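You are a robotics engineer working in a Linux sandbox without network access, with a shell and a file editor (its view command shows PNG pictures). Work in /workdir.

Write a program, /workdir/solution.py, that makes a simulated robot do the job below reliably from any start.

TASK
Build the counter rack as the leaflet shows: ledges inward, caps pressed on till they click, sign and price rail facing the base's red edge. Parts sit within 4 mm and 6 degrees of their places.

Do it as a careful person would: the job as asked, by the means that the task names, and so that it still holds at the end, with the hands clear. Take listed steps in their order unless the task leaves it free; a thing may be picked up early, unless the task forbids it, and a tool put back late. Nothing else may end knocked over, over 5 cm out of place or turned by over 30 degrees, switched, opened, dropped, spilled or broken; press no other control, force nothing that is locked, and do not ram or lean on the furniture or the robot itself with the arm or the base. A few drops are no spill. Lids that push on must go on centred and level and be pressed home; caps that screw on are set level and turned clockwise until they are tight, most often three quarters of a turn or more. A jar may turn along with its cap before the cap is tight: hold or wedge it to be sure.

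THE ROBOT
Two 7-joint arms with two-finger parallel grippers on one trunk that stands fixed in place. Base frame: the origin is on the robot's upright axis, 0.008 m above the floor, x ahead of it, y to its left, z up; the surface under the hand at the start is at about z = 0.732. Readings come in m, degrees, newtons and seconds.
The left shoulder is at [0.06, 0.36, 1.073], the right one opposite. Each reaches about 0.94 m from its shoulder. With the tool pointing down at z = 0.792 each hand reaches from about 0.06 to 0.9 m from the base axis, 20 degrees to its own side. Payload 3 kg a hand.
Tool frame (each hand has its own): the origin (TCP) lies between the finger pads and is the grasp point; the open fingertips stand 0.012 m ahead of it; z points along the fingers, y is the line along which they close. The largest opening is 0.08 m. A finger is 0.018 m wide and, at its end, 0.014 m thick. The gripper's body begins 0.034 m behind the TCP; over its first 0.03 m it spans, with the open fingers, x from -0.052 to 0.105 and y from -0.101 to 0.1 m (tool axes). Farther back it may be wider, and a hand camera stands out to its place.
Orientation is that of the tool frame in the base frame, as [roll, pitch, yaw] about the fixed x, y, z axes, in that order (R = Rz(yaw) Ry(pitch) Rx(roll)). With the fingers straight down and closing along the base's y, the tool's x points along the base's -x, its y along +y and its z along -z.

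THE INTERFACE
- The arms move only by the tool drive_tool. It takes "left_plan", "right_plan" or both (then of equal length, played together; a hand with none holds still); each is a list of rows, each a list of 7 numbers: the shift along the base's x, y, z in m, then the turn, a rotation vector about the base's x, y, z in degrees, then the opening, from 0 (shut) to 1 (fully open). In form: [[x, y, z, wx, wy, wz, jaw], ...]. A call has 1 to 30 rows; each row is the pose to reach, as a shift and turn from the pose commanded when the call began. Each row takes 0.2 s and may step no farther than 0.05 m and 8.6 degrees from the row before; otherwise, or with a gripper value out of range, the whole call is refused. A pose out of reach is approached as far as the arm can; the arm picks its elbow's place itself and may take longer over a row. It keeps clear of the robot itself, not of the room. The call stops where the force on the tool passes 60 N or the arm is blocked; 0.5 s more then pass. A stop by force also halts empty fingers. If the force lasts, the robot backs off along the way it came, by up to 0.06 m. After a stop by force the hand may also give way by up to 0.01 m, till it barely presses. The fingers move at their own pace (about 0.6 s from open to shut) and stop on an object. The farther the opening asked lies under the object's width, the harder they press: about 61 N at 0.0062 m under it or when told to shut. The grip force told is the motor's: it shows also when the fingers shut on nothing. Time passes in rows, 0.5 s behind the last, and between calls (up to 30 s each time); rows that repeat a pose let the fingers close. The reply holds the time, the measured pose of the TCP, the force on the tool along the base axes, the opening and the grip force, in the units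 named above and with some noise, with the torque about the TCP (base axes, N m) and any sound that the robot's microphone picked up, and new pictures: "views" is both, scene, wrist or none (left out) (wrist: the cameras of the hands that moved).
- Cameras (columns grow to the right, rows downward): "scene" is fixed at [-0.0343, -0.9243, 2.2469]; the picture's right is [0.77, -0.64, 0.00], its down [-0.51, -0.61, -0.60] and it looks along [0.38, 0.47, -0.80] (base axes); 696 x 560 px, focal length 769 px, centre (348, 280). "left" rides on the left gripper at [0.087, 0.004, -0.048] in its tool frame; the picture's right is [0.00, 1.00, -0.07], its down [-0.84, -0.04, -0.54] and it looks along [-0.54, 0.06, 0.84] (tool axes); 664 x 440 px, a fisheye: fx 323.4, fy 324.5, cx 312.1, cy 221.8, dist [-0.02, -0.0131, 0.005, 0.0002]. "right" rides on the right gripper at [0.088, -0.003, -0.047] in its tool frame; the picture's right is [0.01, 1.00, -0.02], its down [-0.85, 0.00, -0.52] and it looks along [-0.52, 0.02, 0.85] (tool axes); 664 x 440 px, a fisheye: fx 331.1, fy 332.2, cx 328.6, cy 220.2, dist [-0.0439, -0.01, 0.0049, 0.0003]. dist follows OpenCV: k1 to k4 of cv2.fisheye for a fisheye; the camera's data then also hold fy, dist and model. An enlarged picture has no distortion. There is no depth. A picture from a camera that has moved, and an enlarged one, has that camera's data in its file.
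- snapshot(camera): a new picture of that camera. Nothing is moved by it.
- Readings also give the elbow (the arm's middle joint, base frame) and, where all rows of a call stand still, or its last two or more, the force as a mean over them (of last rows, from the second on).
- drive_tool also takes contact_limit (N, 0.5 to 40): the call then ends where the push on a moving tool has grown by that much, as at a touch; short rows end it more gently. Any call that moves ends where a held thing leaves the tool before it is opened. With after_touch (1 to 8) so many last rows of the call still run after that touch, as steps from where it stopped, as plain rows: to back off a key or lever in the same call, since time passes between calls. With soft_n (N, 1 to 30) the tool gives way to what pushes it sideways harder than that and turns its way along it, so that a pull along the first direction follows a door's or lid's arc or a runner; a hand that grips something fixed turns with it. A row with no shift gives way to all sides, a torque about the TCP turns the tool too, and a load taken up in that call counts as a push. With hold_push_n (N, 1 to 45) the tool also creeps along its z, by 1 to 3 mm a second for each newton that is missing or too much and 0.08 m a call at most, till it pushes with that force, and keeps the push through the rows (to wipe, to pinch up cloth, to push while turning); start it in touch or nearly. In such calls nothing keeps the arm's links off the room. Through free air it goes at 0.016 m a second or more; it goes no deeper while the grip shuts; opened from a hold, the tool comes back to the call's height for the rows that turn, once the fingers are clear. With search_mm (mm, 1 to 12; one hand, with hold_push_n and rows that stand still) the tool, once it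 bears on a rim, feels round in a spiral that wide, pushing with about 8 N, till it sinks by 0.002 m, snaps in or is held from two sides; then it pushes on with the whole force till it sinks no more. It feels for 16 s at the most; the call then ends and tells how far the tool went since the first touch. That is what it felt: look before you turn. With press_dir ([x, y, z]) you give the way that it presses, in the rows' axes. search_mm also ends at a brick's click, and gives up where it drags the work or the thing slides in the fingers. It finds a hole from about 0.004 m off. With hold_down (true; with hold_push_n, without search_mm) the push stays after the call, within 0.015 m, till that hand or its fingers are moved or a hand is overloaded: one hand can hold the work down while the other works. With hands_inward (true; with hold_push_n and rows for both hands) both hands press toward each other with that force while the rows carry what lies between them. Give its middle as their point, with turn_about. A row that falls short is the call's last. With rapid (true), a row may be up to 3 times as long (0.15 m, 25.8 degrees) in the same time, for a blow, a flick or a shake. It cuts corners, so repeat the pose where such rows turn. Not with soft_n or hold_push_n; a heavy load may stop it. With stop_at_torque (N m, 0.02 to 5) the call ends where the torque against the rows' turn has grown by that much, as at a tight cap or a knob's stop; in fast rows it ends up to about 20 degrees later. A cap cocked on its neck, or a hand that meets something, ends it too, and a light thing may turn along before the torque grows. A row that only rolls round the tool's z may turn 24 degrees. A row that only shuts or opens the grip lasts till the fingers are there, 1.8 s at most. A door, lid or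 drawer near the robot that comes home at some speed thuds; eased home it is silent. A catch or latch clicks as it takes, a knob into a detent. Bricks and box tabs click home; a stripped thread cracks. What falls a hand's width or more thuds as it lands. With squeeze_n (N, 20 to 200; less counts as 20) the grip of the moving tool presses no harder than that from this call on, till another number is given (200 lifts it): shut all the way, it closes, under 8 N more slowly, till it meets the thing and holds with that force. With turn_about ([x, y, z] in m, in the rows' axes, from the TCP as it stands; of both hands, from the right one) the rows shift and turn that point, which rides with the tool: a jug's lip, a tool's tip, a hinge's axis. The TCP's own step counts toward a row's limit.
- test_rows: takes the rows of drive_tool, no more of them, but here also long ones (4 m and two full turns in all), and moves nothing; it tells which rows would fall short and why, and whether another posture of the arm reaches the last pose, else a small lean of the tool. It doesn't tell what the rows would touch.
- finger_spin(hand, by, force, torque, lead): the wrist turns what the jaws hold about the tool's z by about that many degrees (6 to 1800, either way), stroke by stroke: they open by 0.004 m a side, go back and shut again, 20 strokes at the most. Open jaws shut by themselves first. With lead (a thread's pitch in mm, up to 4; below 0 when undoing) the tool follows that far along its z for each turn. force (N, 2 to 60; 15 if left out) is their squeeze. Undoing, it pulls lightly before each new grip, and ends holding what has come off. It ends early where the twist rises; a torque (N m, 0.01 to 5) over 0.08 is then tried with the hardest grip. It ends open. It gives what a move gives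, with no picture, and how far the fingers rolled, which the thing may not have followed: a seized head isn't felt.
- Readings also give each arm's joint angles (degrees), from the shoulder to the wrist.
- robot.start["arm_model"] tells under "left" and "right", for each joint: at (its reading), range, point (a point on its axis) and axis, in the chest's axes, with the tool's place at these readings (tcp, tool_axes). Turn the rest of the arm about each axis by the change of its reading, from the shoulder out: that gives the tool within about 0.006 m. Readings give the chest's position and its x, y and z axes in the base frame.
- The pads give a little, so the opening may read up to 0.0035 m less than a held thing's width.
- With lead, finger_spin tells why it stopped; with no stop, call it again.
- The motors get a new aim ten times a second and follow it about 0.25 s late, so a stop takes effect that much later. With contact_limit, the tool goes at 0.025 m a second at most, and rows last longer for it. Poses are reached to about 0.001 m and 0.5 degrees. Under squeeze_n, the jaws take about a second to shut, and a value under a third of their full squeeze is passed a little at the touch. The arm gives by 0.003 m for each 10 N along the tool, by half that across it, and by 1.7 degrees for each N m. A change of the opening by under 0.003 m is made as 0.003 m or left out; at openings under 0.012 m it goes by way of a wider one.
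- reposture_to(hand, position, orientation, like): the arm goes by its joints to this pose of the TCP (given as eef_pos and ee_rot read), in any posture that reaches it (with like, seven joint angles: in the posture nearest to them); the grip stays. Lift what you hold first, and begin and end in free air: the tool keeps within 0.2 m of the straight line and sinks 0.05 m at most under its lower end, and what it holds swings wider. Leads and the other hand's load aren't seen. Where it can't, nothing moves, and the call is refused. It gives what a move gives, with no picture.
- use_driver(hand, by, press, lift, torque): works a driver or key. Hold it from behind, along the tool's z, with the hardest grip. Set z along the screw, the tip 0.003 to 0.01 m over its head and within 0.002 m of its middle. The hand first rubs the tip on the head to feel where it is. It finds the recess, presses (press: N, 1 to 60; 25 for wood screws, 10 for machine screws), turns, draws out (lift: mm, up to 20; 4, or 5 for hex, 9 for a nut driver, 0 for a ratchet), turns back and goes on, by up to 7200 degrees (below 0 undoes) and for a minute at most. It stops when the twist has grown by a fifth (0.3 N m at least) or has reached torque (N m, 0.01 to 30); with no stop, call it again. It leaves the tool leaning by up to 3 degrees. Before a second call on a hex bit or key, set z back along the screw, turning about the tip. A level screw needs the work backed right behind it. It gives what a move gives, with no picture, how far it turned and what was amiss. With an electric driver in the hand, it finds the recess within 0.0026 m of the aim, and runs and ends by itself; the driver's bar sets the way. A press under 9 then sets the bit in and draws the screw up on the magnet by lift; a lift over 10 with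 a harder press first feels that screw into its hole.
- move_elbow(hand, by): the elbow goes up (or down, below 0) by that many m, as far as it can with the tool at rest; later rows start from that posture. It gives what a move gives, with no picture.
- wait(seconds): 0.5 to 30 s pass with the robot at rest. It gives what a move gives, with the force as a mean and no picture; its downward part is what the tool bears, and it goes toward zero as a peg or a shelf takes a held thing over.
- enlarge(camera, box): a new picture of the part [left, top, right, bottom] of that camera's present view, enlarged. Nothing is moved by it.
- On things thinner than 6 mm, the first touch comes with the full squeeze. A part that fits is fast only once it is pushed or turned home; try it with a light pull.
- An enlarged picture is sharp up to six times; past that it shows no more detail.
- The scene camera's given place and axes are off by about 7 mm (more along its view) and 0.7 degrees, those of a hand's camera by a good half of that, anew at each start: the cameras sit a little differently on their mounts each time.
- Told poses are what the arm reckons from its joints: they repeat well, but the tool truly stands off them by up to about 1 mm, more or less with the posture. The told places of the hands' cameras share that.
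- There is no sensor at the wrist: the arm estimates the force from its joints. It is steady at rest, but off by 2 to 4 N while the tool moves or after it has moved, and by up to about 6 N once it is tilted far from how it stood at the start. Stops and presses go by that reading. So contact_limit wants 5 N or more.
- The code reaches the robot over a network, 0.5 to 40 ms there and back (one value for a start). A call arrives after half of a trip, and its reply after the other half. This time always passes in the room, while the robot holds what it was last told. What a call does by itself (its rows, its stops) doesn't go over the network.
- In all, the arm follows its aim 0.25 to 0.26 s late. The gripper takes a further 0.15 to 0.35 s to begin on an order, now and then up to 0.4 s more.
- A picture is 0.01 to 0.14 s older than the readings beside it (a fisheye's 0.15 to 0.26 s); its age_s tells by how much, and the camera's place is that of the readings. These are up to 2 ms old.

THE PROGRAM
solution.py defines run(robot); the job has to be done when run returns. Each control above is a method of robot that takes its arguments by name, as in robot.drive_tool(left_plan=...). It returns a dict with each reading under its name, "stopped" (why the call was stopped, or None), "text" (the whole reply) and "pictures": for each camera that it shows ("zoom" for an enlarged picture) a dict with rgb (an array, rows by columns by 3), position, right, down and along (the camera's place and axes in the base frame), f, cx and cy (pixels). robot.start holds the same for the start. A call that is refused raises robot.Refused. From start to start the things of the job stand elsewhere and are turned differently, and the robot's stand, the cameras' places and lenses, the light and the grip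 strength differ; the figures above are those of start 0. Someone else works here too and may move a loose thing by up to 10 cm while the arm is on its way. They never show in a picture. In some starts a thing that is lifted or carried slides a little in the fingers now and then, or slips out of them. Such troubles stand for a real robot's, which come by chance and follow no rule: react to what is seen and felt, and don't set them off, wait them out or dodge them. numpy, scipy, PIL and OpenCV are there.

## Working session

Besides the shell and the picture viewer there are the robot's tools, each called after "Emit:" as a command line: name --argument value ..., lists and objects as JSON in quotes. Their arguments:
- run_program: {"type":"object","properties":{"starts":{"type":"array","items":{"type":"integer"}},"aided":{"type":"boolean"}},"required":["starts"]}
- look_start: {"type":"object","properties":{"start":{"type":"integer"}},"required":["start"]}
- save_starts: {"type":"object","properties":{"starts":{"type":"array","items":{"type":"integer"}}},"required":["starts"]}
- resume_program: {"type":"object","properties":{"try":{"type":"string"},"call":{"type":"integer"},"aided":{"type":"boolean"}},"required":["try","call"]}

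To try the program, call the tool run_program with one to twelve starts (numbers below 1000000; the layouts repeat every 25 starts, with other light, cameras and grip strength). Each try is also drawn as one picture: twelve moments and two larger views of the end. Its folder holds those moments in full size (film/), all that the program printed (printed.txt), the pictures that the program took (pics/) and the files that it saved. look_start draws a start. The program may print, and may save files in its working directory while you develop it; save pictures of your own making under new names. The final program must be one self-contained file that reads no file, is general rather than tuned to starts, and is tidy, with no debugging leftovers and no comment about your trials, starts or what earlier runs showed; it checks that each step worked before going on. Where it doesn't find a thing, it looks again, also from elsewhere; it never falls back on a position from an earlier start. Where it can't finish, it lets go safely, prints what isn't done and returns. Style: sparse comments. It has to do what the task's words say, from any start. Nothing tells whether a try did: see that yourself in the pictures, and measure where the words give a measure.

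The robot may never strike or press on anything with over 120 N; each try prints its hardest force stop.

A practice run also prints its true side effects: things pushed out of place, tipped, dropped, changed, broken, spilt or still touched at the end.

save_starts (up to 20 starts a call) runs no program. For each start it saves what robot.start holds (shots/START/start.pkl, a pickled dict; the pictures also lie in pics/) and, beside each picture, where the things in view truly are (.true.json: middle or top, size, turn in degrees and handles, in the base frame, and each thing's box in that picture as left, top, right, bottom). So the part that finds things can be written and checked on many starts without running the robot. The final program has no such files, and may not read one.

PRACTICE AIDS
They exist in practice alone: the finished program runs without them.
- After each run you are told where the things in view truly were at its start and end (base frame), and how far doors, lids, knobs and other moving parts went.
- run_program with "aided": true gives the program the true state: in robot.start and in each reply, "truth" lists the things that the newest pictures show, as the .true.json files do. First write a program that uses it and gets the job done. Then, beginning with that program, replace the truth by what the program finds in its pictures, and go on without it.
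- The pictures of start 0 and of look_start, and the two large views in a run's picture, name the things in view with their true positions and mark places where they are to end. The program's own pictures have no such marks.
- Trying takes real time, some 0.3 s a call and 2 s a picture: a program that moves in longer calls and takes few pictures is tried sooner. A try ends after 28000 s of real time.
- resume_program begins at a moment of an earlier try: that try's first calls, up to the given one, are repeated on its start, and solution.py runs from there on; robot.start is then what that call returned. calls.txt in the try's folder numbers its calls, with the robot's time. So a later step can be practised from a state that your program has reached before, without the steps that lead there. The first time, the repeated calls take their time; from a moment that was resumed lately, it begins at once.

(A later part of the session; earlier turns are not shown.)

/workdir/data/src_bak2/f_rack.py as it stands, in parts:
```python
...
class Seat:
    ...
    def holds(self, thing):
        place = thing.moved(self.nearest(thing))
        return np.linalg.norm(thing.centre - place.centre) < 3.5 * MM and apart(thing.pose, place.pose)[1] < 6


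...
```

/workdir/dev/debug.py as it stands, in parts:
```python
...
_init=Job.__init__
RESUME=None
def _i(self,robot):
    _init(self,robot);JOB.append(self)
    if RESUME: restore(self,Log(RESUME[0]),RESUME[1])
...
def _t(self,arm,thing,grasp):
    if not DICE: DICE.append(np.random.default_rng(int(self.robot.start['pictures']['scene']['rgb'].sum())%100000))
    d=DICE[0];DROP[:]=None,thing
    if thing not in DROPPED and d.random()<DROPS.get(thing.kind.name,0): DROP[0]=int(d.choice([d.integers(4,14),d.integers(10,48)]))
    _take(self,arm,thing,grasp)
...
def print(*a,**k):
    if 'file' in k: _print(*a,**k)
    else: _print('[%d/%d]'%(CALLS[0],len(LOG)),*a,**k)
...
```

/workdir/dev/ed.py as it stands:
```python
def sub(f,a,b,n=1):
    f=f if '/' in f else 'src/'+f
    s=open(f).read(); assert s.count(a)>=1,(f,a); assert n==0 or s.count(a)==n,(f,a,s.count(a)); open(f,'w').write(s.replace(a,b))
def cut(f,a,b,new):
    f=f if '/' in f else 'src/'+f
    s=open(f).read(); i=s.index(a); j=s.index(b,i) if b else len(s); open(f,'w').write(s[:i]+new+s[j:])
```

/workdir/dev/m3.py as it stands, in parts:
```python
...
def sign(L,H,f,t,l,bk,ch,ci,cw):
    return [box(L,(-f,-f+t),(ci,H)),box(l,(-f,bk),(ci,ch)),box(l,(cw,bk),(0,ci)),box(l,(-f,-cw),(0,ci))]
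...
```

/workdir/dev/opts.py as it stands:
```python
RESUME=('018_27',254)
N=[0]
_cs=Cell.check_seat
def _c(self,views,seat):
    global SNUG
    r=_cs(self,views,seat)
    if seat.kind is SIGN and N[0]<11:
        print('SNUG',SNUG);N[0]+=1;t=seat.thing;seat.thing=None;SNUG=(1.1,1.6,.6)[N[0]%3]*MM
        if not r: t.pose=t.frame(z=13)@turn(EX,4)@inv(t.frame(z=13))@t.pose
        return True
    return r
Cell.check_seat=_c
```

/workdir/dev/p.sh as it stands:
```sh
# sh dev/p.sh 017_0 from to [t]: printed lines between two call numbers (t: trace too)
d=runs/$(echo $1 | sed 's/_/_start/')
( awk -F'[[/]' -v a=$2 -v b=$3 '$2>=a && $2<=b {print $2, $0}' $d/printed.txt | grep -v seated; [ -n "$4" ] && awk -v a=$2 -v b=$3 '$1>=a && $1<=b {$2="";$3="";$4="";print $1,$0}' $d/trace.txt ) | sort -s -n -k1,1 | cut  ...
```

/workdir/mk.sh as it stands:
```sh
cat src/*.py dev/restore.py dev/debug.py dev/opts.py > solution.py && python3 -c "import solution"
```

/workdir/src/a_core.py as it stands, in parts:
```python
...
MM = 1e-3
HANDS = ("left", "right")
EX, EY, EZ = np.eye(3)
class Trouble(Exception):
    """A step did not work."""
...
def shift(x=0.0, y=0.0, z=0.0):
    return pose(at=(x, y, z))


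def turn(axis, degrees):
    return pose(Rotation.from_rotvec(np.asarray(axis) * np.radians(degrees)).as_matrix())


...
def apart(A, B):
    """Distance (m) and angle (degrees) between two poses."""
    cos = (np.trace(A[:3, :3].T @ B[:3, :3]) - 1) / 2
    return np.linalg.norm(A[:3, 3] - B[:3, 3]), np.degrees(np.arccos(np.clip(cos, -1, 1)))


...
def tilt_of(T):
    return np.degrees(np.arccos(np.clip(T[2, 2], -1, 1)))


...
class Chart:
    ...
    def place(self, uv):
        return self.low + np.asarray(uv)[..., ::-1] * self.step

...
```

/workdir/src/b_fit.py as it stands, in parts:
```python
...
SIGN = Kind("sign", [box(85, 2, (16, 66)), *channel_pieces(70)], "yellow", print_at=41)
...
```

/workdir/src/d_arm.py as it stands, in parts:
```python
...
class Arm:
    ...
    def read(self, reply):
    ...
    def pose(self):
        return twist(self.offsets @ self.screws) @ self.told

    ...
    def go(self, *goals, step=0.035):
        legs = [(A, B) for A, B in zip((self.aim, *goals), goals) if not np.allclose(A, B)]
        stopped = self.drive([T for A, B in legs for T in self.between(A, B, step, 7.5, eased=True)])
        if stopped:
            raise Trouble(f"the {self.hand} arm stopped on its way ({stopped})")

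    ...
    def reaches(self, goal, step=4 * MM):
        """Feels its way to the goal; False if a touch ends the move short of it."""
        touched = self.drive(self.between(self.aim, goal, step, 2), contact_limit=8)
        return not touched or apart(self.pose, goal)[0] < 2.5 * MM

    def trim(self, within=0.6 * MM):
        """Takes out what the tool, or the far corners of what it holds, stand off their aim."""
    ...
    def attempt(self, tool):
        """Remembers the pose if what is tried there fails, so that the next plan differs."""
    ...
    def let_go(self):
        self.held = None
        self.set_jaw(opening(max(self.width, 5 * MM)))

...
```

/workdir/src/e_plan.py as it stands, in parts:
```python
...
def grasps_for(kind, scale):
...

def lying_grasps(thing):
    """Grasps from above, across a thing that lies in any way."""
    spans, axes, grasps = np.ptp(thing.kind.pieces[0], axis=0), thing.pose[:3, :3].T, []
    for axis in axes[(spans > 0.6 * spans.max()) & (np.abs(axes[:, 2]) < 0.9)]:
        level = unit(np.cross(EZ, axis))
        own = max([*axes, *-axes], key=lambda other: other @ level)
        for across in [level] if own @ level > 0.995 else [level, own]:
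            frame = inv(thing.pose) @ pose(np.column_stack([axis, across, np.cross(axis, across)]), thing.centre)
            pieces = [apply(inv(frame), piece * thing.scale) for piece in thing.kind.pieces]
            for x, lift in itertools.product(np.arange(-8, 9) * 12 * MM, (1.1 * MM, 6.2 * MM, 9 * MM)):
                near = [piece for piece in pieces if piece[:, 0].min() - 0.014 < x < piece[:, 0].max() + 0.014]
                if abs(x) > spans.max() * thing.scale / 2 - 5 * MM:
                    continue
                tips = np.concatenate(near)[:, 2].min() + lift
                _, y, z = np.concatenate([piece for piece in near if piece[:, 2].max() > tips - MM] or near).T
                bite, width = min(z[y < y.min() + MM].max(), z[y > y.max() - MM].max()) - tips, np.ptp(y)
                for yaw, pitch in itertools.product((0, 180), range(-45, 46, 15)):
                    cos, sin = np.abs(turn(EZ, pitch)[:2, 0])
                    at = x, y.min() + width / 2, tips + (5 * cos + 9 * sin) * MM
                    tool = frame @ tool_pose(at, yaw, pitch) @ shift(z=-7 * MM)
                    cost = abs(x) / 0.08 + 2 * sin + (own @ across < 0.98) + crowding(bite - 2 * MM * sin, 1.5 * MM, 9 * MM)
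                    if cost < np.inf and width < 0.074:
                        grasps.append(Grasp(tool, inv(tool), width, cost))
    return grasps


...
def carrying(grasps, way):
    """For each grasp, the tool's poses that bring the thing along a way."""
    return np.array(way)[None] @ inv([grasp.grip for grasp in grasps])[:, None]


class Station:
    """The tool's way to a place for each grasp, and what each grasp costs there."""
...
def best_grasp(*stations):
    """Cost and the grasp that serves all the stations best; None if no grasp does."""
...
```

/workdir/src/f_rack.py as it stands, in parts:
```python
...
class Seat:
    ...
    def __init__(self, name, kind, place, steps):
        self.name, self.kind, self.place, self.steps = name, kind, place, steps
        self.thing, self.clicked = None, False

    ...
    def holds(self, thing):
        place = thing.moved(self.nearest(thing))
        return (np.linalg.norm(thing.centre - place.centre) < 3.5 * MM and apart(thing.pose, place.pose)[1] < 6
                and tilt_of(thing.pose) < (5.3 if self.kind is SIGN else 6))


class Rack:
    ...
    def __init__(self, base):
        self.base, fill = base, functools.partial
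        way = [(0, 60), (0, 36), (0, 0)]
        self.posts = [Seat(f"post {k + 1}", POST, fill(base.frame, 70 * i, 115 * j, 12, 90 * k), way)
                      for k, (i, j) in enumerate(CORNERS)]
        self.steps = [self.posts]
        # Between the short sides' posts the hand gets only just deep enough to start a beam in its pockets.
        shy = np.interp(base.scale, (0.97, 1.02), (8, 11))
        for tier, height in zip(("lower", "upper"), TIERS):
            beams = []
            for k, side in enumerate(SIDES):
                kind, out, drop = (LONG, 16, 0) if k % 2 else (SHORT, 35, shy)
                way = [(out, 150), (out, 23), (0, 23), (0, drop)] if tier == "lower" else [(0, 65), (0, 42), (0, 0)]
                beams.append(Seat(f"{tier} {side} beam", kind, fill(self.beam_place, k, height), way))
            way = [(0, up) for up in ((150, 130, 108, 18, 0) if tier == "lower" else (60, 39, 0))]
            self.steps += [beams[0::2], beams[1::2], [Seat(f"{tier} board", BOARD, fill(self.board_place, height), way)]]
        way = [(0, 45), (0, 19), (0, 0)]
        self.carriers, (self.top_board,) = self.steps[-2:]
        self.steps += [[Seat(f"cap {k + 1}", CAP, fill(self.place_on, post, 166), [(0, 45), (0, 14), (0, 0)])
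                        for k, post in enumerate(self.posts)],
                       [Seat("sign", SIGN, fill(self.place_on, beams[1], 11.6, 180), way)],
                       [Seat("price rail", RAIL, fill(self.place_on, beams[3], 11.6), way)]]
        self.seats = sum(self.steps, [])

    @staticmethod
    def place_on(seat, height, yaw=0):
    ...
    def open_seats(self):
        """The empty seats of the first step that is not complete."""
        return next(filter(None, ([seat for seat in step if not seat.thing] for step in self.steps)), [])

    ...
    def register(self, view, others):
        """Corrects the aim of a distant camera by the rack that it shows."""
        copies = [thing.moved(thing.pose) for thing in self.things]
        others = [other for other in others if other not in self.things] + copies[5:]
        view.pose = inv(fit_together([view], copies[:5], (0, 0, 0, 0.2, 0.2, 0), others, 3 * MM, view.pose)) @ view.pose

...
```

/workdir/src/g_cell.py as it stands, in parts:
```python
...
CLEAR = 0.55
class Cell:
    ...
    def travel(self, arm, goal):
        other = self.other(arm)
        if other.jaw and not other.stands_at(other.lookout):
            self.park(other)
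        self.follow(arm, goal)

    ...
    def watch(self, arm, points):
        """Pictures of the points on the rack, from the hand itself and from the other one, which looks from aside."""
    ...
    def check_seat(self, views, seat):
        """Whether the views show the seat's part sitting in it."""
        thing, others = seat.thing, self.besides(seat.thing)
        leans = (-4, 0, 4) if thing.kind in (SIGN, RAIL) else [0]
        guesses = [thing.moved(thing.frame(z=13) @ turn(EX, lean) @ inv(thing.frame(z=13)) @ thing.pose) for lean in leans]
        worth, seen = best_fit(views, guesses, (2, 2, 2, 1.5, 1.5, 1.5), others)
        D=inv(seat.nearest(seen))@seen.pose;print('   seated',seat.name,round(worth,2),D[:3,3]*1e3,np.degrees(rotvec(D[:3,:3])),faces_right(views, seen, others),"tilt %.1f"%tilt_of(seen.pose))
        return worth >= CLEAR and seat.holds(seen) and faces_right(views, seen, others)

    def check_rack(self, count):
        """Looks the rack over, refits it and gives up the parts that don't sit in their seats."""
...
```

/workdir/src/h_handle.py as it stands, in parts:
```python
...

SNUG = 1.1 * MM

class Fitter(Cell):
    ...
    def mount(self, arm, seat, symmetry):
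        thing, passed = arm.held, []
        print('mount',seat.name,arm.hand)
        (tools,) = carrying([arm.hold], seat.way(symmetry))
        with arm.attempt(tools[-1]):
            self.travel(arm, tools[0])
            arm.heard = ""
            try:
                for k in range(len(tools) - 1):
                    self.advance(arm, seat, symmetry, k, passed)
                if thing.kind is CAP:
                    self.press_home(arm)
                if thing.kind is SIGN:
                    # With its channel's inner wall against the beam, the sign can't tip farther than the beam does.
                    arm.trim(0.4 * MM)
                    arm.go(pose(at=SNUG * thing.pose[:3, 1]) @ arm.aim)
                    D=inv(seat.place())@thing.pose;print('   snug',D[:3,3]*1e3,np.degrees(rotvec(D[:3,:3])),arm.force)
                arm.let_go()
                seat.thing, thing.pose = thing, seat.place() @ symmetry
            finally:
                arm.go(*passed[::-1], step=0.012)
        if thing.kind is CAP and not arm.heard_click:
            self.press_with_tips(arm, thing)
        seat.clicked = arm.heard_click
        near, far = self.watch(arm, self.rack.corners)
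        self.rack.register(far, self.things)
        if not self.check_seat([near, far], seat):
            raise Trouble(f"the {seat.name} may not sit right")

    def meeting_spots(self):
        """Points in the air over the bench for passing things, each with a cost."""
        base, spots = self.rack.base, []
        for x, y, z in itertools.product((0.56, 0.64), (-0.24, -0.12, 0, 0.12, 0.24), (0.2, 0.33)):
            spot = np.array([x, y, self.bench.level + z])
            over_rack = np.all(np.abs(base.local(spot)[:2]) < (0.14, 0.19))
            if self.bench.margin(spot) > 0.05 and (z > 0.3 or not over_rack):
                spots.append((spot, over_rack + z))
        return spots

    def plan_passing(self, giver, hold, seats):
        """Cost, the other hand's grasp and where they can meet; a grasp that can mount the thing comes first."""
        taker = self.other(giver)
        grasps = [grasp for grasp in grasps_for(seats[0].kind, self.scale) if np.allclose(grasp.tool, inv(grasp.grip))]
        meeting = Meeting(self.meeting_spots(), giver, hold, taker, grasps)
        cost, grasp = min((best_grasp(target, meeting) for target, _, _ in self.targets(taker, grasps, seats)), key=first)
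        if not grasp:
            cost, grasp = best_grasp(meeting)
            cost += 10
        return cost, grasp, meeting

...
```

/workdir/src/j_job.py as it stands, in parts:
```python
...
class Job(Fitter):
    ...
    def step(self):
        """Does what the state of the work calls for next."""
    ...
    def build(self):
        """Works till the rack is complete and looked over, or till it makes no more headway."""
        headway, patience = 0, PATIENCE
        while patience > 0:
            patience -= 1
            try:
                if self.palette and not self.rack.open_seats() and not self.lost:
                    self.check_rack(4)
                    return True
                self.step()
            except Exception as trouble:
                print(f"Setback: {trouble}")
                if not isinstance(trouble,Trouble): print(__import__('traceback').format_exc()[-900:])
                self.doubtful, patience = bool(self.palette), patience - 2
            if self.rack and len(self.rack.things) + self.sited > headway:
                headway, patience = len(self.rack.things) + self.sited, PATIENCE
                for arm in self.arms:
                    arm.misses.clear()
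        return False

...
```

Emit:
resume_program --try "018_start27" --call 1275 --aided true

```text
start 27: the program ran to its end; ended at 1890 s after 0 calls; force stops 0; side effects: rack sign is still touched; picture: runs/019_start27/film.png
truly, at the start (base frame, m): shelf board middle [0.624, 0.457, 0.753], turned -9.0 degrees; yellow header sign middle [0.881, 0.363, 0.785], turned 57.0 degrees; green price rail middle [0.841, 0.389, 0.766], turned 57.0 degrees; shelf board middle [0.655, 0.269, 0.753], turned 5.0 degrees; counter rack base middle [0.752, 0.039, 0.756], turned -76.0 degrees; long beam middle [0.626, 0.004, 0.748], turned -78.0 degrees; long beam middle [0.556, 0.076, 0.748], turned -93.0 degrees; short beam middle [0.81, -0.122, 0.748], turned -2.0 degrees; short beam middle [0.787, -0.166, 0.748], turned 7.0 degrees; short beam middle [0.827, -0.221, 0.748], turned 7.0 degrees; long beam middle [0.619, -0.276, 0.748], turned -95.0 degrees; long beam middle [0.579, -0.251, 0.748], turned -91.0 degrees; short beam middle [0.801, -0.275, 0.748], turned 15.0 degrees; rack post middle [0.882, -0.322, 0.831], turned 89.0 degrees; rack post middle [0.83, -0.32, 0.831], turned -1.0 degrees; rack post middle [0.891, -0.38, 0.831], turned -4.0 degrees
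truly, at the end (base frame, m): shelf board middle [0.65, -0.005, 0.9], turned -76.0 degrees; yellow header sign middle [0.707, 0.009, 0.959], turned -76.0 degrees; green price rail middle [0.841, 0.39, 0.766], turned 57.0 degrees; shelf board middle [0.649, -0.005, 0.813], turned 104.0 degrees; counter rack base middle [0.65, -0.005, 0.756], turned -76.0 degrees; long beam middle [0.591, -0.02, 0.892], turned -76.0 degrees; long beam middle [0.59, -0.02, 0.805], turned -76.0 degrees; short beam middle [0.625, 0.097, 0.805], turned -166.0 degrees; short beam middle [0.676, -0.107, 0.892], turned 14.0 degrees; short beam middle [0.676, -0.107, 0.805], turned 14.0 degrees; long beam middle [0.71, 0.01, 0.805], turned 104.0 degrees; long beam middle [0.71, 0.011, 0.892], turned 104.0 degrees; short beam middle [0.625, 0.097, 0.892], turned -166.0 degrees; rack post middle [0.685, 0.113, 0.831], turned -166.0 degrees; rack post middle [0.616, -0.123, 0.831], turned 14.0 degrees; rack post middle [0.564, 0.082, 0.831], turned -76.0 degrees
                                                                                                                                                                                                                                                                                                                                                                                                                                                                                                                                                                                                                                                                                                                                                                                                                                                                                                                                                                                                                                                                                                                                                                                                                                                                                                                                                                                                  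                                                                                                                                                                                                                                                                                                                                                                                                                                                                                                                                                                                                                                                                                                                                                                                                                                                                                                                                                                                                                                                                                                                                                                            
real 0 cpu 0 mem 116
```

```bash
cd /workdir && head -c 1500 runs/019_start27/printed.txt | tail -n 8 | cut -c1-200
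```

```text
    self.robot, self.arms = robot, [Arm(robot, hand) for hand in HANDS]
                                    ~~~^^^^^^^^^^^^^
  File "solution.py", line 1073, in __init__
    self.lens = View(start["pictures"][hand])
                     ~~~~~~~~~~~~~~~~~^^^^^^
KeyError: 'left'

                                                                                                                                                                                                        
```

```bash
cd /workdir && python3 - <<'EOF'
exec(open('dev/ed.py').read())
sub('dev/debug.py','''    _init(self,robot);JOB''','''    if RESUME: robot.start=dict(robot.start,pictures={h:robot._r.snapshot(camera=h)['pictures'][h] for h in HANDS})
    _init(self,robot);JOB''')
EOF
sh mk.sh
```

```text
(no output)
```

Emit:
resume_program --try "018_start27" --call 1275 --aided true

```text
start 27: the program ran to its end; ended at 2219 s after 249 calls; force stops 0; side effects: none; picture: runs/020_start27/film.png
truly, at the start (base frame, m): shelf board middle [0.624, 0.457, 0.753], turned -9.0 degrees; yellow header sign middle [0.881, 0.363, 0.785], turned 57.0 degrees; green price rail middle [0.841, 0.389, 0.766], turned 57.0 degrees; shelf board middle [0.655, 0.269, 0.753], turned 5.0 degrees; counter rack base middle [0.752, 0.039, 0.756], turned -76.0 degrees; long beam middle [0.626, 0.004, 0.748], turned -78.0 degrees; long beam middle [0.556, 0.076, 0.748], turned -93.0 degrees; short beam middle [0.81, -0.122, 0.748], turned -2.0 degrees; short beam middle [0.787, -0.166, 0.748], turned 7.0 degrees; short beam middle [0.827, -0.221, 0.748], turned 7.0 degrees; long beam middle [0.619, -0.276, 0.748], turned -95.0 degrees; long beam middle [0.579, -0.251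, 0.748], turned -91.0 degrees; short beam middle [0.801, -0.275, 0.748], turned 15.0 degrees; rack post middle [0.882, -0.322, 0.831], turned 89.0 degrees; rack post middle [0.83, -0.32, 0.831], turned -1.0 degrees; rack post middle [0.891, -0.38, 0.831], turned -4.0 degrees
truly, at the end (base frame, m): shelf board middle [0.651, -0.005, 0.9], turned -76.0 degrees; yellow header sign middle [0.714, 0.011, 0.924], turned -76.0 degrees; green price rail middle [0.841, 0.39, 0.766], turned 57.0 degrees; shelf board middle [0.649, -0.005, 0.813], turned 104.0 degrees; counter rack base middle [0.65, -0.005, 0.756], turned -76.0 degrees; long beam middle [0.59, -0.02, 0.892], turned -76.0 degrees; long beam middle [0.59, -0.02, 0.805], turned -76.0 degrees; short beam middle [0.625, 0.097, 0.805], turned -166.0 degrees; short beam middle [0.676, -0.107, 0.892], turned 14.0 degrees; short beam middle [0.677, -0.107, 0.805], turned 14.0 degrees; long beam middle [0.71, 0.01, 0.805], turned 104.0 degrees; long beam middle [0.71, 0.01, 0.892], turned 104.0 degrees; short beam middle [0.625, 0.096, 0.892], turned -166.0 degrees; rack post middle [0.685, 0.112, 0.831], turned -166.0 degrees; rack post middle [0.615, -0.123, 0.831], turned 14.0 degrees; rack post middle [0.564, 0.082, 0.831], turned -76.0 degrees
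                                                                                                                                                                                                                                                                                                                                                                                                                                                                                                                                                                                                                                                                                                                                                                                                                                                                                                                                                                                                                                                                                                                                                                                                                                                                                                                                                                                                                                                                                                                                                                                                                                                                                                                                                                                                                                                                                                                                                                                                                                                                                                                                                                                                                                                                                                                                                                                                                                                                                                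                                                                           
real 223 cpu 15 mem 276
```

```bash
cd /workdir; grep -E "snug|SNUG|seated|Setback|Error|built" runs/020_start27/printed.txt | sed 's/  */ /g' | cut -c1-120 | head -60
```

```text
[21/4] snug [0.07 0.94 0.28] [-0.03 0.2 0.07] [-1. 0.3 1.2]
[26/6] seated sign 0.88 [-0.08 -0.05 0.17] [-0.03 -0.15 0.13] True tilt 3.5
[26/6] SNUG 0.0011
[26/6] Setback: 'scene'
KeyError: 'scene'
[53/10] seated upper board 0.89 [-0.25 -0.36 0.39] [ 0.04 -0.04 0.24] True tilt 0.1
[53/10] seated upper front beam 0.91 [-0.11 -0.59 0.53] [-3.77 -0.12 -0.09] True tilt 3.8
[53/10] seated upper left beam 0.89 [-0.61 -0.19 0.18] [-2.77 0.26 -0.22] True tilt 2.8
[53/10] seated upper right beam 0.88 [ 0.4 -0.19 -0.16] [-2.64 -0.1 -0.2 ] True tilt 2.6
[53/10] seated lower front beam 0.9 [ 0.02 -0.81 0.52] [-3.45 0.13 0.11] True tilt 3.5
[53/10] seated post 4 0.83 [-0.16 -0.27 -0.4 ] [0.2 0.05 0.25] True tilt 0.2
[53/10] seated post 3 0.81 [ 1.75 -0.68 0.27] [-0.27 -0.42 0.03] True tilt 0.5
[53/10] seated post 1 0.82 [-0.02 -0.69 -0.36] [-0.26 -0.06 0.12] True tilt 0.3
[53/10] Setback: 'scene'
KeyError: 'scene'
[69/14] seated upper board 0.88 [-0.08 -0.34 0.27] [-0.08 0.03 0.16] True tilt 0.1
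[69/14] seated upper front beam 0.85 [-0.74 -0.56 0.4 ] [-3.95 -0. -0.1 ] True tilt 4.0
[69/14] seated upper left beam 0.7 [-1.29 0.41 -0.91] [-0.25 1.12 -0.24] True tilt 1.1
[69/14] seated upper right beam 0.82 [-0.1 0.02 -0.02] [-3.04 0.07 -0.11] True tilt 3.0
[69/14] seated post 1 0.83 [-0.22 0.18 -1.02] [-0.09 0. -0.06] True tilt 0.1
[69/14] Setback: 'scene'
KeyError: 'scene'
[85/18] seated upper board 0.88 [-0.25 -0.19 0.57] [-0.03 -0. 0.17] True tilt 0.0
[85/18] seated upper front beam 0.79 [-0.35 -0.49 0.75] [-3.82 0.03 -0.03] True tilt 3.8
[85/18] seated upper left beam 0.87 [-0.66 0.42 0.22] [-0.59 0.1 -0.01] True tilt 0.6
[85/18] seated upper right beam 0.83 [-0.2 0.58 0.13] [-0.36 0.6 -0.11] True tilt 0.7
[85/18] Setback: 'scene'
KeyError: 'scene'
[103/22] seated upper board 0.9 [-0.3 -0.3 0.48] [ 0.11 -0.01 0.13] True tilt 0.1
[103/22] seated upper front beam 0.88 [ 2.02 -0.57 0.61] [-3.91 0.1 -0. ] True tilt 3.9
[103/22] seated upper left beam 0.87 [-0.74 0.61 0.39] [-0.38 0.08 0.05] True tilt 0.4
[103/22] seated upper right beam 0.84 [ 0.27 -0.3 0.48] [-3.31 -0.08 0.03] True tilt 3.3
[103/22] seated lower front beam 0.93 [-0.57 -0.78 0.81] [-3.28 0.09 0.02] True tilt 3.3
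[103/22] seated post 2 0.91 [-0.11 -0.3 -0.19] [-0.07 0.1 0.02] True tilt 0.1
[103/22] seated post 1 0.77 [ 0.44 -0.1 -0.67] [-0.1 -0.2 0.49] True tilt 0.2
[103/22] Setback: 'scene'
KeyError: 'scene'
[121/26] seated upper board 0.88 [-0.28 0.1 0.62] [-0.21 -0.01 0.2 ] True tilt 0.2
[121/26] seated upper front beam 0.95 [-0.02 -0.55 0.79] [-3.28 0.13 -0.03] True tilt 3.3
[121/26] seated upper left beam 0.87 [-1.49 -0.11 0.49] [-2.89 -0.01 -0.03] True tilt 2.9
[121/26] seated upper right beam 0.8 [-1.03 0.05 0.31] [-2.57 -0.07 -0.16] True tilt 2.6
[121/26] seated lower front beam 0.93 [-0.5 -0.63 1.12] [-3.02 0.07 0.01] True tilt 3.0
[121/26] seated post 4 0.82 [-0.67 -0.42 0.05] [-0.04 0.25 -1.28] True tilt 0.3
[121/26] seated post 3 0.8 [-0.4 -0.22 0.03] [-0.18 0.12 -0.07] True tilt 0.2
[121/26] seated post 2 0.9 [-0.6 0.48 -0.47] [ 0.17 0.24 -0.29] True tilt 0.3
[121/26] seated post 1 0.8 [ 1.02 -1.07 0.36] [-0.29 -0.31 1.23] True tilt 0.4
[121/26] Setback: 'scene'
KeyError: 'scene'
[137/30] seated upper board 0.89 [-0.24 -0.12 0.49] [ 0.01 -0.04 0.17] True tilt 0.0
[137/30] seated upper front beam 0.9 [-0.05 -0.76 0.47] [-3.3 0.06 -0.08] True tilt 3.3
[137/30] seated upper left beam 0.84 [-0.61 -0.22 0.37] [-2.85 0.01 -0.05] True tilt 2.9
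[137/30] seated upper right beam 0.85 [-0.18 -0.21 0.15] [-2.89 -0.06 -0.12] True tilt 2.9
[137/30] seated lower front beam 0.96 [-0.17 -0.74 1.16] [-3.09 0.47 0. ] True tilt 3.1
[137/30] seated lower rear beam 0.93 [ 0.33 -0.77 1.26] [-3.13 -0.01 -0.01] True tilt 3.1
[137/30] seated post 3 0.86 [ 0.62 -0.56 0. ] [-0.27 -0.22 0.79] True tilt 0.3
[137/30] seated post 2 0.91 [-0.31 -0.07 -0.35] [-0.04 0.15 -0.14] True tilt 0.2
[137/30] Setback: 'scene'
KeyError: 'scene'
[155/34] seated upper board 0.93 [-0.28 -0.23 0.79] [0.17 0. 0.13] True tilt 0.2
[155/34] seated upper front beam 0.86 [ 0.12 -0.71 0.86] [-3.59 0.08 -0.02] True tilt 3.6
```

```bash
cd /workdir && sed -i "s/\['pictures'\]\['scene'\]/['pictures']['left']/" dev/debug.py && sh mk.sh
```

```text
(no output)
```

Emit:
resume_program --try "018_start27" --call 1275 --aided true

```text
start 27: the program ran to its end; ended at 2419 s after 483 calls; force stops 0; side effects: none; picture: runs/021_start27/film.png
truly, at the start (base frame, m): shelf board middle [0.624, 0.457, 0.753], turned -9.0 degrees; yellow header sign middle [0.881, 0.363, 0.785], turned 57.0 degrees; green price rail middle [0.841, 0.389, 0.766], turned 57.0 degrees; shelf board middle [0.655, 0.269, 0.753], turned 5.0 degrees; counter rack base middle [0.752, 0.039, 0.756], turned -76.0 degrees; long beam middle [0.626, 0.004, 0.748], turned -78.0 degrees; long beam middle [0.556, 0.076, 0.748], turned -93.0 degrees; short beam middle [0.81, -0.122, 0.748], turned -2.0 degrees; short beam middle [0.787, -0.166, 0.748], turned 7.0 degrees; short beam middle [0.827, -0.221, 0.748], turned 7.0 degrees; long beam middle [0.619, -0.276, 0.748], turned -95.0 degrees; long beam middle [0.579, -0.251, 0.748], turned -91.0 degrees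; short beam middle [0.801, -0.275, 0.748], turned 15.0 degrees; rack post middle [0.882, -0.322, 0.831], turned 89.0 degrees; rack post middle [0.83, -0.32, 0.831], turned -1.0 degrees; rack post middle [0.891, -0.38, 0.831], turned -4.0 degrees
truly, at the end (base frame, m): shelf board middle [0.651, -0.005, 0.9], turned -76.0 degrees; yellow header sign middle [0.713, 0.012, 0.924], turned -76.0 degrees; green price rail middle [0.586, -0.021, 0.905], turned -76.0 degrees; shelf board middle [0.649, -0.005, 0.813], turned 104.0 degrees; counter rack base middle [0.65, -0.005, 0.756], turned -76.0 degrees; long beam middle [0.59, -0.02, 0.892], turned -76.0 degrees; long beam middle [0.59, -0.02, 0.805], turned -76.0 degrees; short beam middle [0.626, 0.097, 0.805], turned -166.0 degrees; short beam middle [0.676, -0.106, 0.892], turned 14.0 degrees; short beam middle [0.677, -0.107, 0.805], turned 14.0 degrees; long beam middle [0.71, 0.01, 0.805], turned 104.0 degrees; long beam middle [0.71, 0.011, 0.892], turned 104.0 degrees; short beam middle [0.626, 0.097, 0.892], turned -166.0 degrees; rack post middle [0.685, 0.113, 0.831], turned -166.0 degrees; rack post middle [0.615, -0.123, 0.831], turned 14.0 degrees; rack post middle [0.564, 0.082, 0.831], turned -76.0 degrees
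                                                                                                                                                                                                                                                                                                                                                                                                                                                                                                                                                                                                                                                                                                                                                                                                                                                                                                                                                                                                                                                                                                                                                                                                                                                                                                                                                                                                                                                                                                                                                                                                                                                                                                                                                                                                                                                                                                                                                                                                                                                                                                                                                                                                                                                                                                                                                                                                                                                                                                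                                                                           
real 546 cpu 43 mem 275
```

```bash
cd /workdir && grep -E "snug|SNUG|seated (sign|price)|Setback|Error|built" runs/021_start27/printed.txt | sed 's/  */ /g;s/\[ /[/g' | awk '/snug/{printf "%s %s %s | ",$1,$4,$5;next} /seated/{printf "%s %s ",$3,$NF;next} {print}' | cut -c1-120 | head -30
```

```text
[19/4] 1.05 0.52] | sign 7.6 [24/6] SNUG 0.0011
[51/11] 1.71 0.62] | sign 8.1 [56/13] SNUG 0.0016
[80/18] 1.18 0.84] | sign 8.1 [85/20] SNUG 0.0006
[110/25] 0.78 0.7 | sign 8.1 [115/27] SNUG 0.0011
[140/32] 0.81 0.72] | sign 8.2 [145/34] SNUG 0.0016
[173/39] 0.27 0.7 | sign 8.1 [178/41] SNUG 0.0006
[199/46] 1.05 0.67] | sign 8.1 [204/48] SNUG 0.0011
[229/53] 1.25 0.64] | sign 8.1 [234/55] SNUG 0.0016
[262/60] 0.19 0.81] | sign 8.1 [267/62] SNUG 0.0006
[295/67] 1.2 0.62] | sign 8.1 [300/69] SNUG 0.0011
[328/74] 1.04 1.02] | sign 8.0 [333/76] SNUG 0.0016
[358/81] 0.61 0.86] | sign 3.4 [374/84] Setback: the left arm stopped on its way (out of reach)
sign 3.7 price 2.9 price 3.2 sign 3.7 [481/99] The rack is built.
```

```bash
cd /workdir && python3 - <<'EOF'
exec(open('dev/ed.py').read())
sub('h_handle.py','''                    arm.trim(0.4 * MM)
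                    arm.go(pose(at=SNUG * thing.pose[:3, 1]) @ arm.aim)
''','''                    arm.go(seat.place() @ shift(0, SNUG[1] * MM, (13 + SNUG[2]) * MM) @ turn(EX, SNUG[0]) @ shift(z=-13 * MM) @ inv(arm.grip))
                    arm.trim(0.5 * MM)
''')
sub('h_handle.py','SNUG = 1.1 * MM','SNUG = (0, .5, -1.2)')
sub('dev/opts.py','(1.1,1.6,.6)[N[0]%3]*MM','((0,.5,-1.2),(-3.5,.5,-1.2),(-2,.3,-1.2),(-3.5,0,0),(-3.5,1.2,-1.2),(0,-1,-1.2))[N[0]%6]')
sub('dev/opts.py','N[0]<11','N[0]<18')
EOF
sh mk.sh; sh dev/p.sh 021_27 363 400 t | grep -vE "confirm|costs" | sed 's/  */ /g' | head -14
```

```text
[363/83] take price rail left [0.84 0.39 0.77] 0 [ 0. -4.14 29.01] [ 0. 0.14 -0.99]
364 left [0.7098, 0.0109, 1.0343] [0.3, 0.7, -1.8] 0.0133
365 left [0.7099, 0.0108, 1.0347] [0.4, 0.8, -1.8] 0.0133 left hand out of reach, approached as far as the arm can: row 1
366 left [0.7771, 0.1988, 0.9492] [-0.1, 0.3, -0.5] 0.0133
367 left [0.777, 0.1987, 0.9493] [0.0, 0.4, -0.6] 0.0133 left hand out of reach, approached as far as the arm can: row 1
368 left [0.8426, 0.3866, 0.863] [-0.2, 0.5, -0.1] 0.0133
369 left [0.8426, 0.3865, 0.8628] [0.1, 0.4, -0.1] 0.0133 left hand out of reach, approached as far as the arm can: row 1
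370 left [0.8423, 0.386, 0.8233] [-0.4, 0.6, -0.1] 0.0133
371 left [0.8424, 0.3859, 0.8234] [-0.4, 0.6, -0.2] 0.0133 left hand out of reach, approached as far as the arm can: row 1
372 left [0.8424, 0.3859, 0.8234] [-0.4, 0.6, -0.2] 0.0133
[374/84] Setback: the left arm stopped on its way (out of reach)
374 left [0.8424, 0.3859, 0.8234] [-0.6, 0.6, -0.3] 0.0182 left hand out of reach, approached as far as the arm can: row 1 (row 1: the ar
375 left [0.688, 0.4413, 0.9146] [-0.5, -0.6, -0.8] 0.0182
376 left [0.688, 0.4411, 0.9149] [-0.5, -0.5, -0.8] 0.0182 left hand out of reach, approached as far as the arm can: row 1
```

Emit:
resume_program --try "018_start27" --call 1275 --aided true

```text
start 27: the program ran to its end; ended at 3381 s after 1200 calls; force stops 0; side effects: none; picture: runs/022_start27/film.png
truly, at the start (base frame, m): shelf board middle [0.624, 0.457, 0.753], turned -9.0 degrees; yellow header sign middle [0.881, 0.363, 0.785], turned 57.0 degrees; green price rail middle [0.841, 0.389, 0.766], turned 57.0 degrees; shelf board middle [0.655, 0.269, 0.753], turned 5.0 degrees; counter rack base middle [0.752, 0.039, 0.756], turned -76.0 degrees; long beam middle [0.626, 0.004, 0.748], turned -78.0 degrees; long beam middle [0.556, 0.076, 0.748], turned -93.0 degrees; short beam middle [0.81, -0.122, 0.748], turned -2.0 degrees; short beam middle [0.787, -0.166, 0.748], turned 7.0 degrees; short beam middle [0.827, -0.221, 0.748], turned 7.0 degrees; long beam middle [0.619, -0.276, 0.748], turned -95.0 degrees; long beam middle [0.579, -0.251, 0.748], turned -91.0 degrees; short beam middle [0.801, -0.275, 0.748], turned 15.0 degrees; rack post middle [0.882, -0.322, 0.831], turned 89.0 degrees; rack post middle [0.83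, -0.32, 0.831], turned -1.0 degrees; rack post middle [0.891, -0.38, 0.831], turned -4.0 degrees
truly, at the end (base frame, m): shelf board middle [0.65, -0.005, 0.904], turned -75.0 degrees; yellow header sign middle [0.715, 0.006, 0.883], turned -78.0 degrees; green price rail middle [0.841, 0.39, 0.766], turned 57.0 degrees; shelf board middle [0.65, -0.005, 0.813], turned 104.0 degrees; counter rack base middle [0.65, -0.005, 0.756], turned -76.0 degrees; long beam middle [0.59, -0.019, 0.892], turned -76.0 degrees; long beam middle [0.591, -0.019, 0.805], turned -76.0 degrees; short beam middle [0.625, 0.097, 0.805], turned -166.0 degrees; short beam middle [0.676, -0.107, 0.892], turned 14.0 degrees; short beam middle [0.677, -0.107, 0.805], turned 14.0 degrees; long beam middle [0.71, 0.011, 0.805], turned 104.0 degrees; long beam middle [0.706, 0.013, 0.853], turned 102.0 degrees; short beam middle [0.625, 0.097, 0.892], turned -166.0 degrees; rack post middle [0.685, 0.113, 0.831], turned -166.0 degrees; rack post middle [0.616, -0.123, 0.831], turned 14.0 degrees; rack post middle [0.564, 0.082, 0.831], turned -76.0 degrees
                                                                                                                                                                                                                                                                                                                                                                                                                                                                                                                                                                                                                                                                                                                                                                                                                                                                                                                                                                                                                                                                                                                                                                                                                                                                                           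                                                                                                                                                                                                                                                                                                                                                                                                                                                                                                                                                                                                                                                                                                                                                                                                                                                                                                                                                                                                                                                                                                                                                                                                                                                                              
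real 1353 cpu 134 mem 312
```

```bash
cd /workdir && grep -E "snug|SNUG|seated (sign|price)|Setback|Error|built" runs/022_start27/printed.txt | sed 's/  */ /g;s/\[ /[/g;s/ \]/]/g' | awk '/snug/{printf "%s %s %s %s | ",$4,$5,$6,$NF;next} /seated/{printf "%s %s %s %s ",$3,$6,$7,$NF;next} {print}' | cut -c1-120 | head -30
```

```text
0.36 0.05] [0.03 4.4] | sign 1.19 -0.33] 8.1 [26/6] SNUG (0, 0.5, -1.2)
-0.2 0.13] [-3.27 6.2] | sign -0.25 0.29] 1.5 [59/13] SNUG (-3.5, 0.5, -1.2)
[63/14] Setback: a sign is not where it was
[83/17] Setback: the left arm stopped on its way (out of reach)
sign 0.01 0.4] 1.8 [141/28] SNUG (-2, 0.3, -1.2)
-0.77 0.66] [-3.28 1.1] | sign 0.71 0.05] 7.5 [188/35] SNUG (-3.5, 0, 0)
0.71 0.54] [-3.45 8.7] | sign 0.79 -0.14] 6.3 [218/42] SNUG (-3.5, 1.2, -1.2)
-0.54 0.67] [-0. 7.4] | sign 0.63 0.55] 8.2 [248/49] SNUG (0, -1, -1.2)
0.79 0.61] [0.31 6.6] | sign 0.21 0.5] 3.6 [279/56] SNUG (0, 0.5, -1.2)
0.28 1.39] [-3.41 10.5] | sign -0.24 0.75] 3.3 [311/63] SNUG (-3.5, 0.5, -1.2)
-0.37 0.48] [-1.99 6.6] | sign 0.57 0.19] 6.2 [343/70] SNUG (-2, 0.3, -1.2)
-0.65 0.64] [-3.29 2.8] | sign 0.63 0.25] 8.0 [375/77] SNUG (-3.5, 0, 0)
0.69 0.47] [-3.5 7.2] | sign 0.47 0.57] 6.7 [408/84] SNUG (-3.5, 1.2, -1.2)
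-0.61 0.4] [0.25 4.8] | sign 0.31 0.52] 8.2 [438/91] SNUG (0, -1, -1.2)
1.12 0.43] [0.08 4.7] | sign 0.88 0.33] 8.1 [470/98] SNUG (0, 0.5, -1.2)
-0.24 0.47] [-3.46 6.4] | sign 0.31 0.52] 5.8 [502/105] SNUG (-3.5, 0.5, -1.2)
[506/106] Setback: a sign is not where it was
[526/109] Setback: the left arm stopped on its way (out of reach)
0.11 0.55] [-1.76 5.7] | sign 0.76 0.54] 7.8 [620/127] SNUG (-2, 0.3, -1.2)
-0.75 0.6] [-3.7 1.6] | sign 0.48 0.79] 7.6 [649/134] SNUG (-3.5, 0, 0)
0.39 0.47] [-3.66 6.2] | sign 0.46 0.77] 7.8 [679/141] SNUG (-3.5, 1.2, -1.2)
-0.96 0.45] [-0.02 4.7] | sign 0.63 0.54] 8.2 [708/148] SNUG (0, -1, -1.2)
0.48 0.66] [-0.19 5.5] | sign 0.87 0.61] 8.2 [739/155] Setback: the sign may not sit right
sign 0.58 0.7] 7.9 [764/159] Setback: the sign does not sit right
0.39 -0.63] [0.27 2.2] | sign -0.35 -2.21] 2.8 [892/178] Setback: the sign may not sit right
sign 0.11 -2.84] 2.7 [918/182] Setback: the sign does not sit right
0.88 -1.96] [0.38 -2.] | sign -1.8 -0.76] 3.9 [1044/201] Setback: the sign may not sit right
sign 1.39 -2.27] 6.6 [1070/205] Setback: the sign does not sit right
0.6 -0.91] [0.12 -1.2] | sign -2.6 0.47] 1.6 [1186/224] Setback: the sign may not sit right
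```

```bash
cd /workdir && python3 - <<'EOF'
exec(open('dev/ed.py').read())
cut('h_handle.py','                if thing.kind is SIGN:\n                    # With','                arm.let_go()\n                seat.thing','')
sub('h_handle.py','SNUG = (0, .5, -1.2)\n\n\n','')
sub('f_rack.py','''        return (np.linalg.norm(thing.centre - place.centre) < 3.5 * MM and apart(thing.pose, place.pose)[1] < 6
                and tilt_of(thing.pose) < (5.3 if self.kind is SIGN else 6))
''','''        return np.linalg.norm(thing.centre - place.centre) < 3.5 * MM and apart(thing.pose, place.pose)[1] < 6
''')
sub('f_rack.py','''        self.seats = sum(self.steps, [])
''','''        self.seats = sum(self.steps, [])
        self.sign = self.seats[-2]
''')
sub('g_cell.py','''        return worth >= CLEAR and seat.holds(seen)''','''        seat.tilt = tilt_of(seen.pose)
        return worth >= CLEAR and seat.holds(seen)''')
sub('f_rack.py','self.thing, self.clicked = None, False','self.thing, self.clicked, self.tilt = None, False, 0.0')
sub('h_handle.py','''    def meeting_spots(self):''','''    def straighten(self, seat):
        """Pushes a sign that has tipped forward on its beam back with one finger, and lets it settle slowly."""
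        grasps, room = square_grasps(seat.kind, self.scale), self.room(seat.thing)
        way = [seat.place() @ shift(0, y * MM, z * MM) for y, z in ((0, 45), (0, 0), (13.5, 0), (5.5, 0))]
        _, grasp, arm = min(((*best_grasp(Station(room, arm, grasps, carrying(grasps, way), MM)), arm)
                             for arm in self.arms), key=first)
        if not grasp:
            raise Trouble(f"no hand reaches the {seat.name}")
        ((above, around, pushed, eased),) = carrying([grasp], way)
        print('straighten',arm.hand,grasp.tool[:3,3]*1e3)
        with arm.attempt(eased):
            arm.jaw = grasp.width + 16 * MM
            self.travel(arm, above)
            arm.trim()
            if arm.reaches(around):
                arm.reaches(pushed, MM)
                arm.go(eased, step=0.3 * MM)
            arm.go(around, above, step=6 * MM)

    def meeting_spots(self):''')
sub('h_handle.py','grasps = [grasp for grasp in grasps_for(seats[0].kind, self.scale) if np.allclose(grasp.tool, inv(grasp.grip))]','grasps = square_grasps(seats[0].kind, self.scale)')
sub('e_plan.py','def lying_grasps','''def square_grasps(kind, scale):
    return [grasp for grasp in grasps_for(kind, scale) if np.allclose(grasp.tool, inv(grasp.grip))]


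def lying_grasps''')
sub('j_job.py','''                if self.palette and not self.rack.open_seats() and not self.lost:
                    self.check_rack(4)
                    return True
                self.step()
''','''                if not self.palette or self.rack.open_seats() or self.lost:
                    self.step()
                else:
                    self.check_rack(4)
                    if self.rack.sign.tilt < 5:
                        return True
                    self.straighten(self.rack.sign)
''')
EOF
cat > dev/opts.py <<'EOF'
RESUME=('018_27',254)
_b=Job.build
def _bb(self):
    r=_b(self);s=self.rack.sign
    for n in range(8):
        self.straighten(s);a=next(a for a in self.arms if a.jaw<.03);up=a.aim
        for what in ('UP','DOWN'):
            near,far=self.watch(a,self.rack.corners);self.rack.register(far,self.things);self.check_seat([near,far],s);print('RESULT',what,round(s.tilt,1))
            if what=='UP':
                P=s.place();around=pose(at=-.045*P[:3,2])@up;a.go(around,pose(at=-.0125*P[:3,1])@around,around,up,step=.006)
    return _b(self)
Job.build=_bb
EOF
sh mk.sh; grep -h "out of reach" runs/021_start27/trace.txt runs/022_start27/trace.txt | grep drive_tool | cut -c1-330 | head -3; for d in runs/018_* runs/021*; do echo $d $(grep -c move_elbow $d/trace.txt) $(grep "out of reach" $d/trace.txt | grep -c drive_tool); done; awk '$1>=326 && $1<=366' runs/021_start27/trace.txt | grep -c move_elbow
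```

```text
374 drive_tool 2267.3 drive_arms left [0.8424, 0.3859, 0.8234] [-0.6, 0.6, -0.3] 0.0182 left hand out of reach, approached as far as the arm can: row 1 (row 1: the arm is stretched; short by 0.003 m and 0.0 degrees)
83 drive_tool 1983.0 drive_arms left [0.738, -0.0287, 1.0543] [-1.1, 0.3, -0.4] 0.0796 left hand out of reach, approached as far as the arm can: row 9 (row 9: the arm is stretched; short by 0.004 m and 4.0 degrees)
526 drive_tool 2475.2 drive_arms left [0.7377, -0.0294, 1.0541] [0.2, 1.1, -1.5] 0.0801 left hand out of reach, approached as far as the arm can: row 9 (row 9: the arm is stretched; short by 0.004 m and 4.0 degrees)
runs/018_start10 43 0
runs/018_start26 35 0
runs/018_start27 128 0
runs/018_start29 83 0
runs/018_start32 40 0
runs/018_start33 41 0
runs/018_start36 81 0
runs/021_start27 64 1
3
```

Emit:
resume_program --try "018_start27" --call 1275 --aided true

```text
start 27: the program ran to its end; ended at 2531 s after 386 calls; force stops 0; side effects: none; picture: runs/023_start27/film.png
truly, at the start (base frame, m): shelf board middle [0.624, 0.457, 0.753], turned -9.0 degrees; yellow header sign middle [0.881, 0.363, 0.785], turned 57.0 degrees; green price rail middle [0.841, 0.389, 0.766], turned 57.0 degrees; shelf board middle [0.655, 0.269, 0.753], turned 5.0 degrees; counter rack base middle [0.752, 0.039, 0.756], turned -76.0 degrees; long beam middle [0.626, 0.004, 0.748], turned -78.0 degrees; long beam middle [0.556, 0.076, 0.748], turned -93.0 degrees; short beam middle [0.81, -0.122, 0.748], turned -2.0 degrees; short beam middle [0.787, -0.166, 0.748], turned 7.0 degrees; short beam middle [0.827, -0.221, 0.748], turned 7.0 degrees; long beam middle [0.619, -0.276, 0.748], turned -95.0 degrees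; long beam middle [0.579, -0.251, 0.748], turned -91.0 degrees; short beam middle [0.801, -0.275, 0.748], turned 15.0 degrees; rack post middle [0.882, -0.322, 0.831], turned 89.0 degrees; rack post middle [0.83, -0.32, 0.831], turned -1.0 degrees; rack post middle [0.891, -0.38, 0.831], turned -4.0 degrees
truly, at the end (base frame, m): shelf board middle [0.65, -0.005, 0.9], turned -76.0 degrees; yellow header sign middle [0.714, 0.01, 0.924], turned -76.0 degrees; green price rail middle [0.586, -0.021, 0.905], turned -76.0 degrees; shelf board middle [0.649, -0.005, 0.813], turned 104.0 degrees; counter rack base middle [0.65, -0.005, 0.756], turned -76.0 degrees; long beam middle [0.591, -0.02, 0.892], turned -76.0 degrees; long beam middle [0.59, -0.02, 0.805], turned -76.0 degrees; short beam middle [0.626, 0.097, 0.805], turned -166.0 degrees; short beam middle [0.676, -0.107, 0.892], turned 14.0 degrees; short beam middle [0.677, -0.107, 0.805], turned 14.0 degrees; long beam middle [0.71, 0.01, 0.805], turned 104.0 degrees; long beam middle [0.71, 0.011, 0.892], turned 104.0 degrees; short beam middle [0.625, 0.097, 0.892], turned -166.0 degrees; rack post middle [0.685, 0.113, 0.831], turned -166.0 degrees; rack post middle [0.616, -0.123, 0.831], turned 14.0 degrees; rack post middle [0.564, 0.082, 0.831], turned -76.0 degrees
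                                                                                                                                                                                                                                                                                                                                                                                                                                                                                                                                                                                                                                                                                                                                                                                                                                                                                                                                                                                                                                                                                                                                                                                                                                                                                                                                                                                                                                                                                                                                                                                                                                                                                                                                                                                                                                                                                                                                                                                                                                                                                                                                                                                                                                                                                                                                                                                                                                                                                                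                                                                           
real 451 cpu 17 mem 276
```

```bash
cd /workdir && grep -E "RESULT|Setback|Error|built|straighten" runs/023_start27/printed.txt | cut -d' ' -f2- | cut -c1-70 | tr '\n' ';' | cut -c1-1500
```

```text
Setback: the left arm stopped on its way (out of reach);straighten left [ 0.    0.   60.75];straighten left [ 0.    0.   60.75];RESULT UP 3.2;RESULT DOWN 8.2;straighten left [ 0.    0.   60.75];RESULT UP 3.2;RESULT DOWN 8.2;straighten left [ 0.    0.   60.75];RESULT UP 3.3;RESULT DOWN 8.2;straighten left [ 0.    0.   60.75];RESULT UP 6.2;RESULT DOWN 8.3;straighten left [ 0.    0.   60.75];RESULT UP 3.2;RESULT DOWN 8.3;straighten left [ 0.    0.   60.75];RESULT UP 3.2;RESULT DOWN 8.2;straighten left [ 0.    0.   60.75];RESULT UP 3.3;RESULT DOWN 8.2;straighten left [ 0.    0.   60.75];RESULT UP 3.2;RESULT DOWN 8.2;straighten left [ 0.    0.   60.75];The rack is built.;
```

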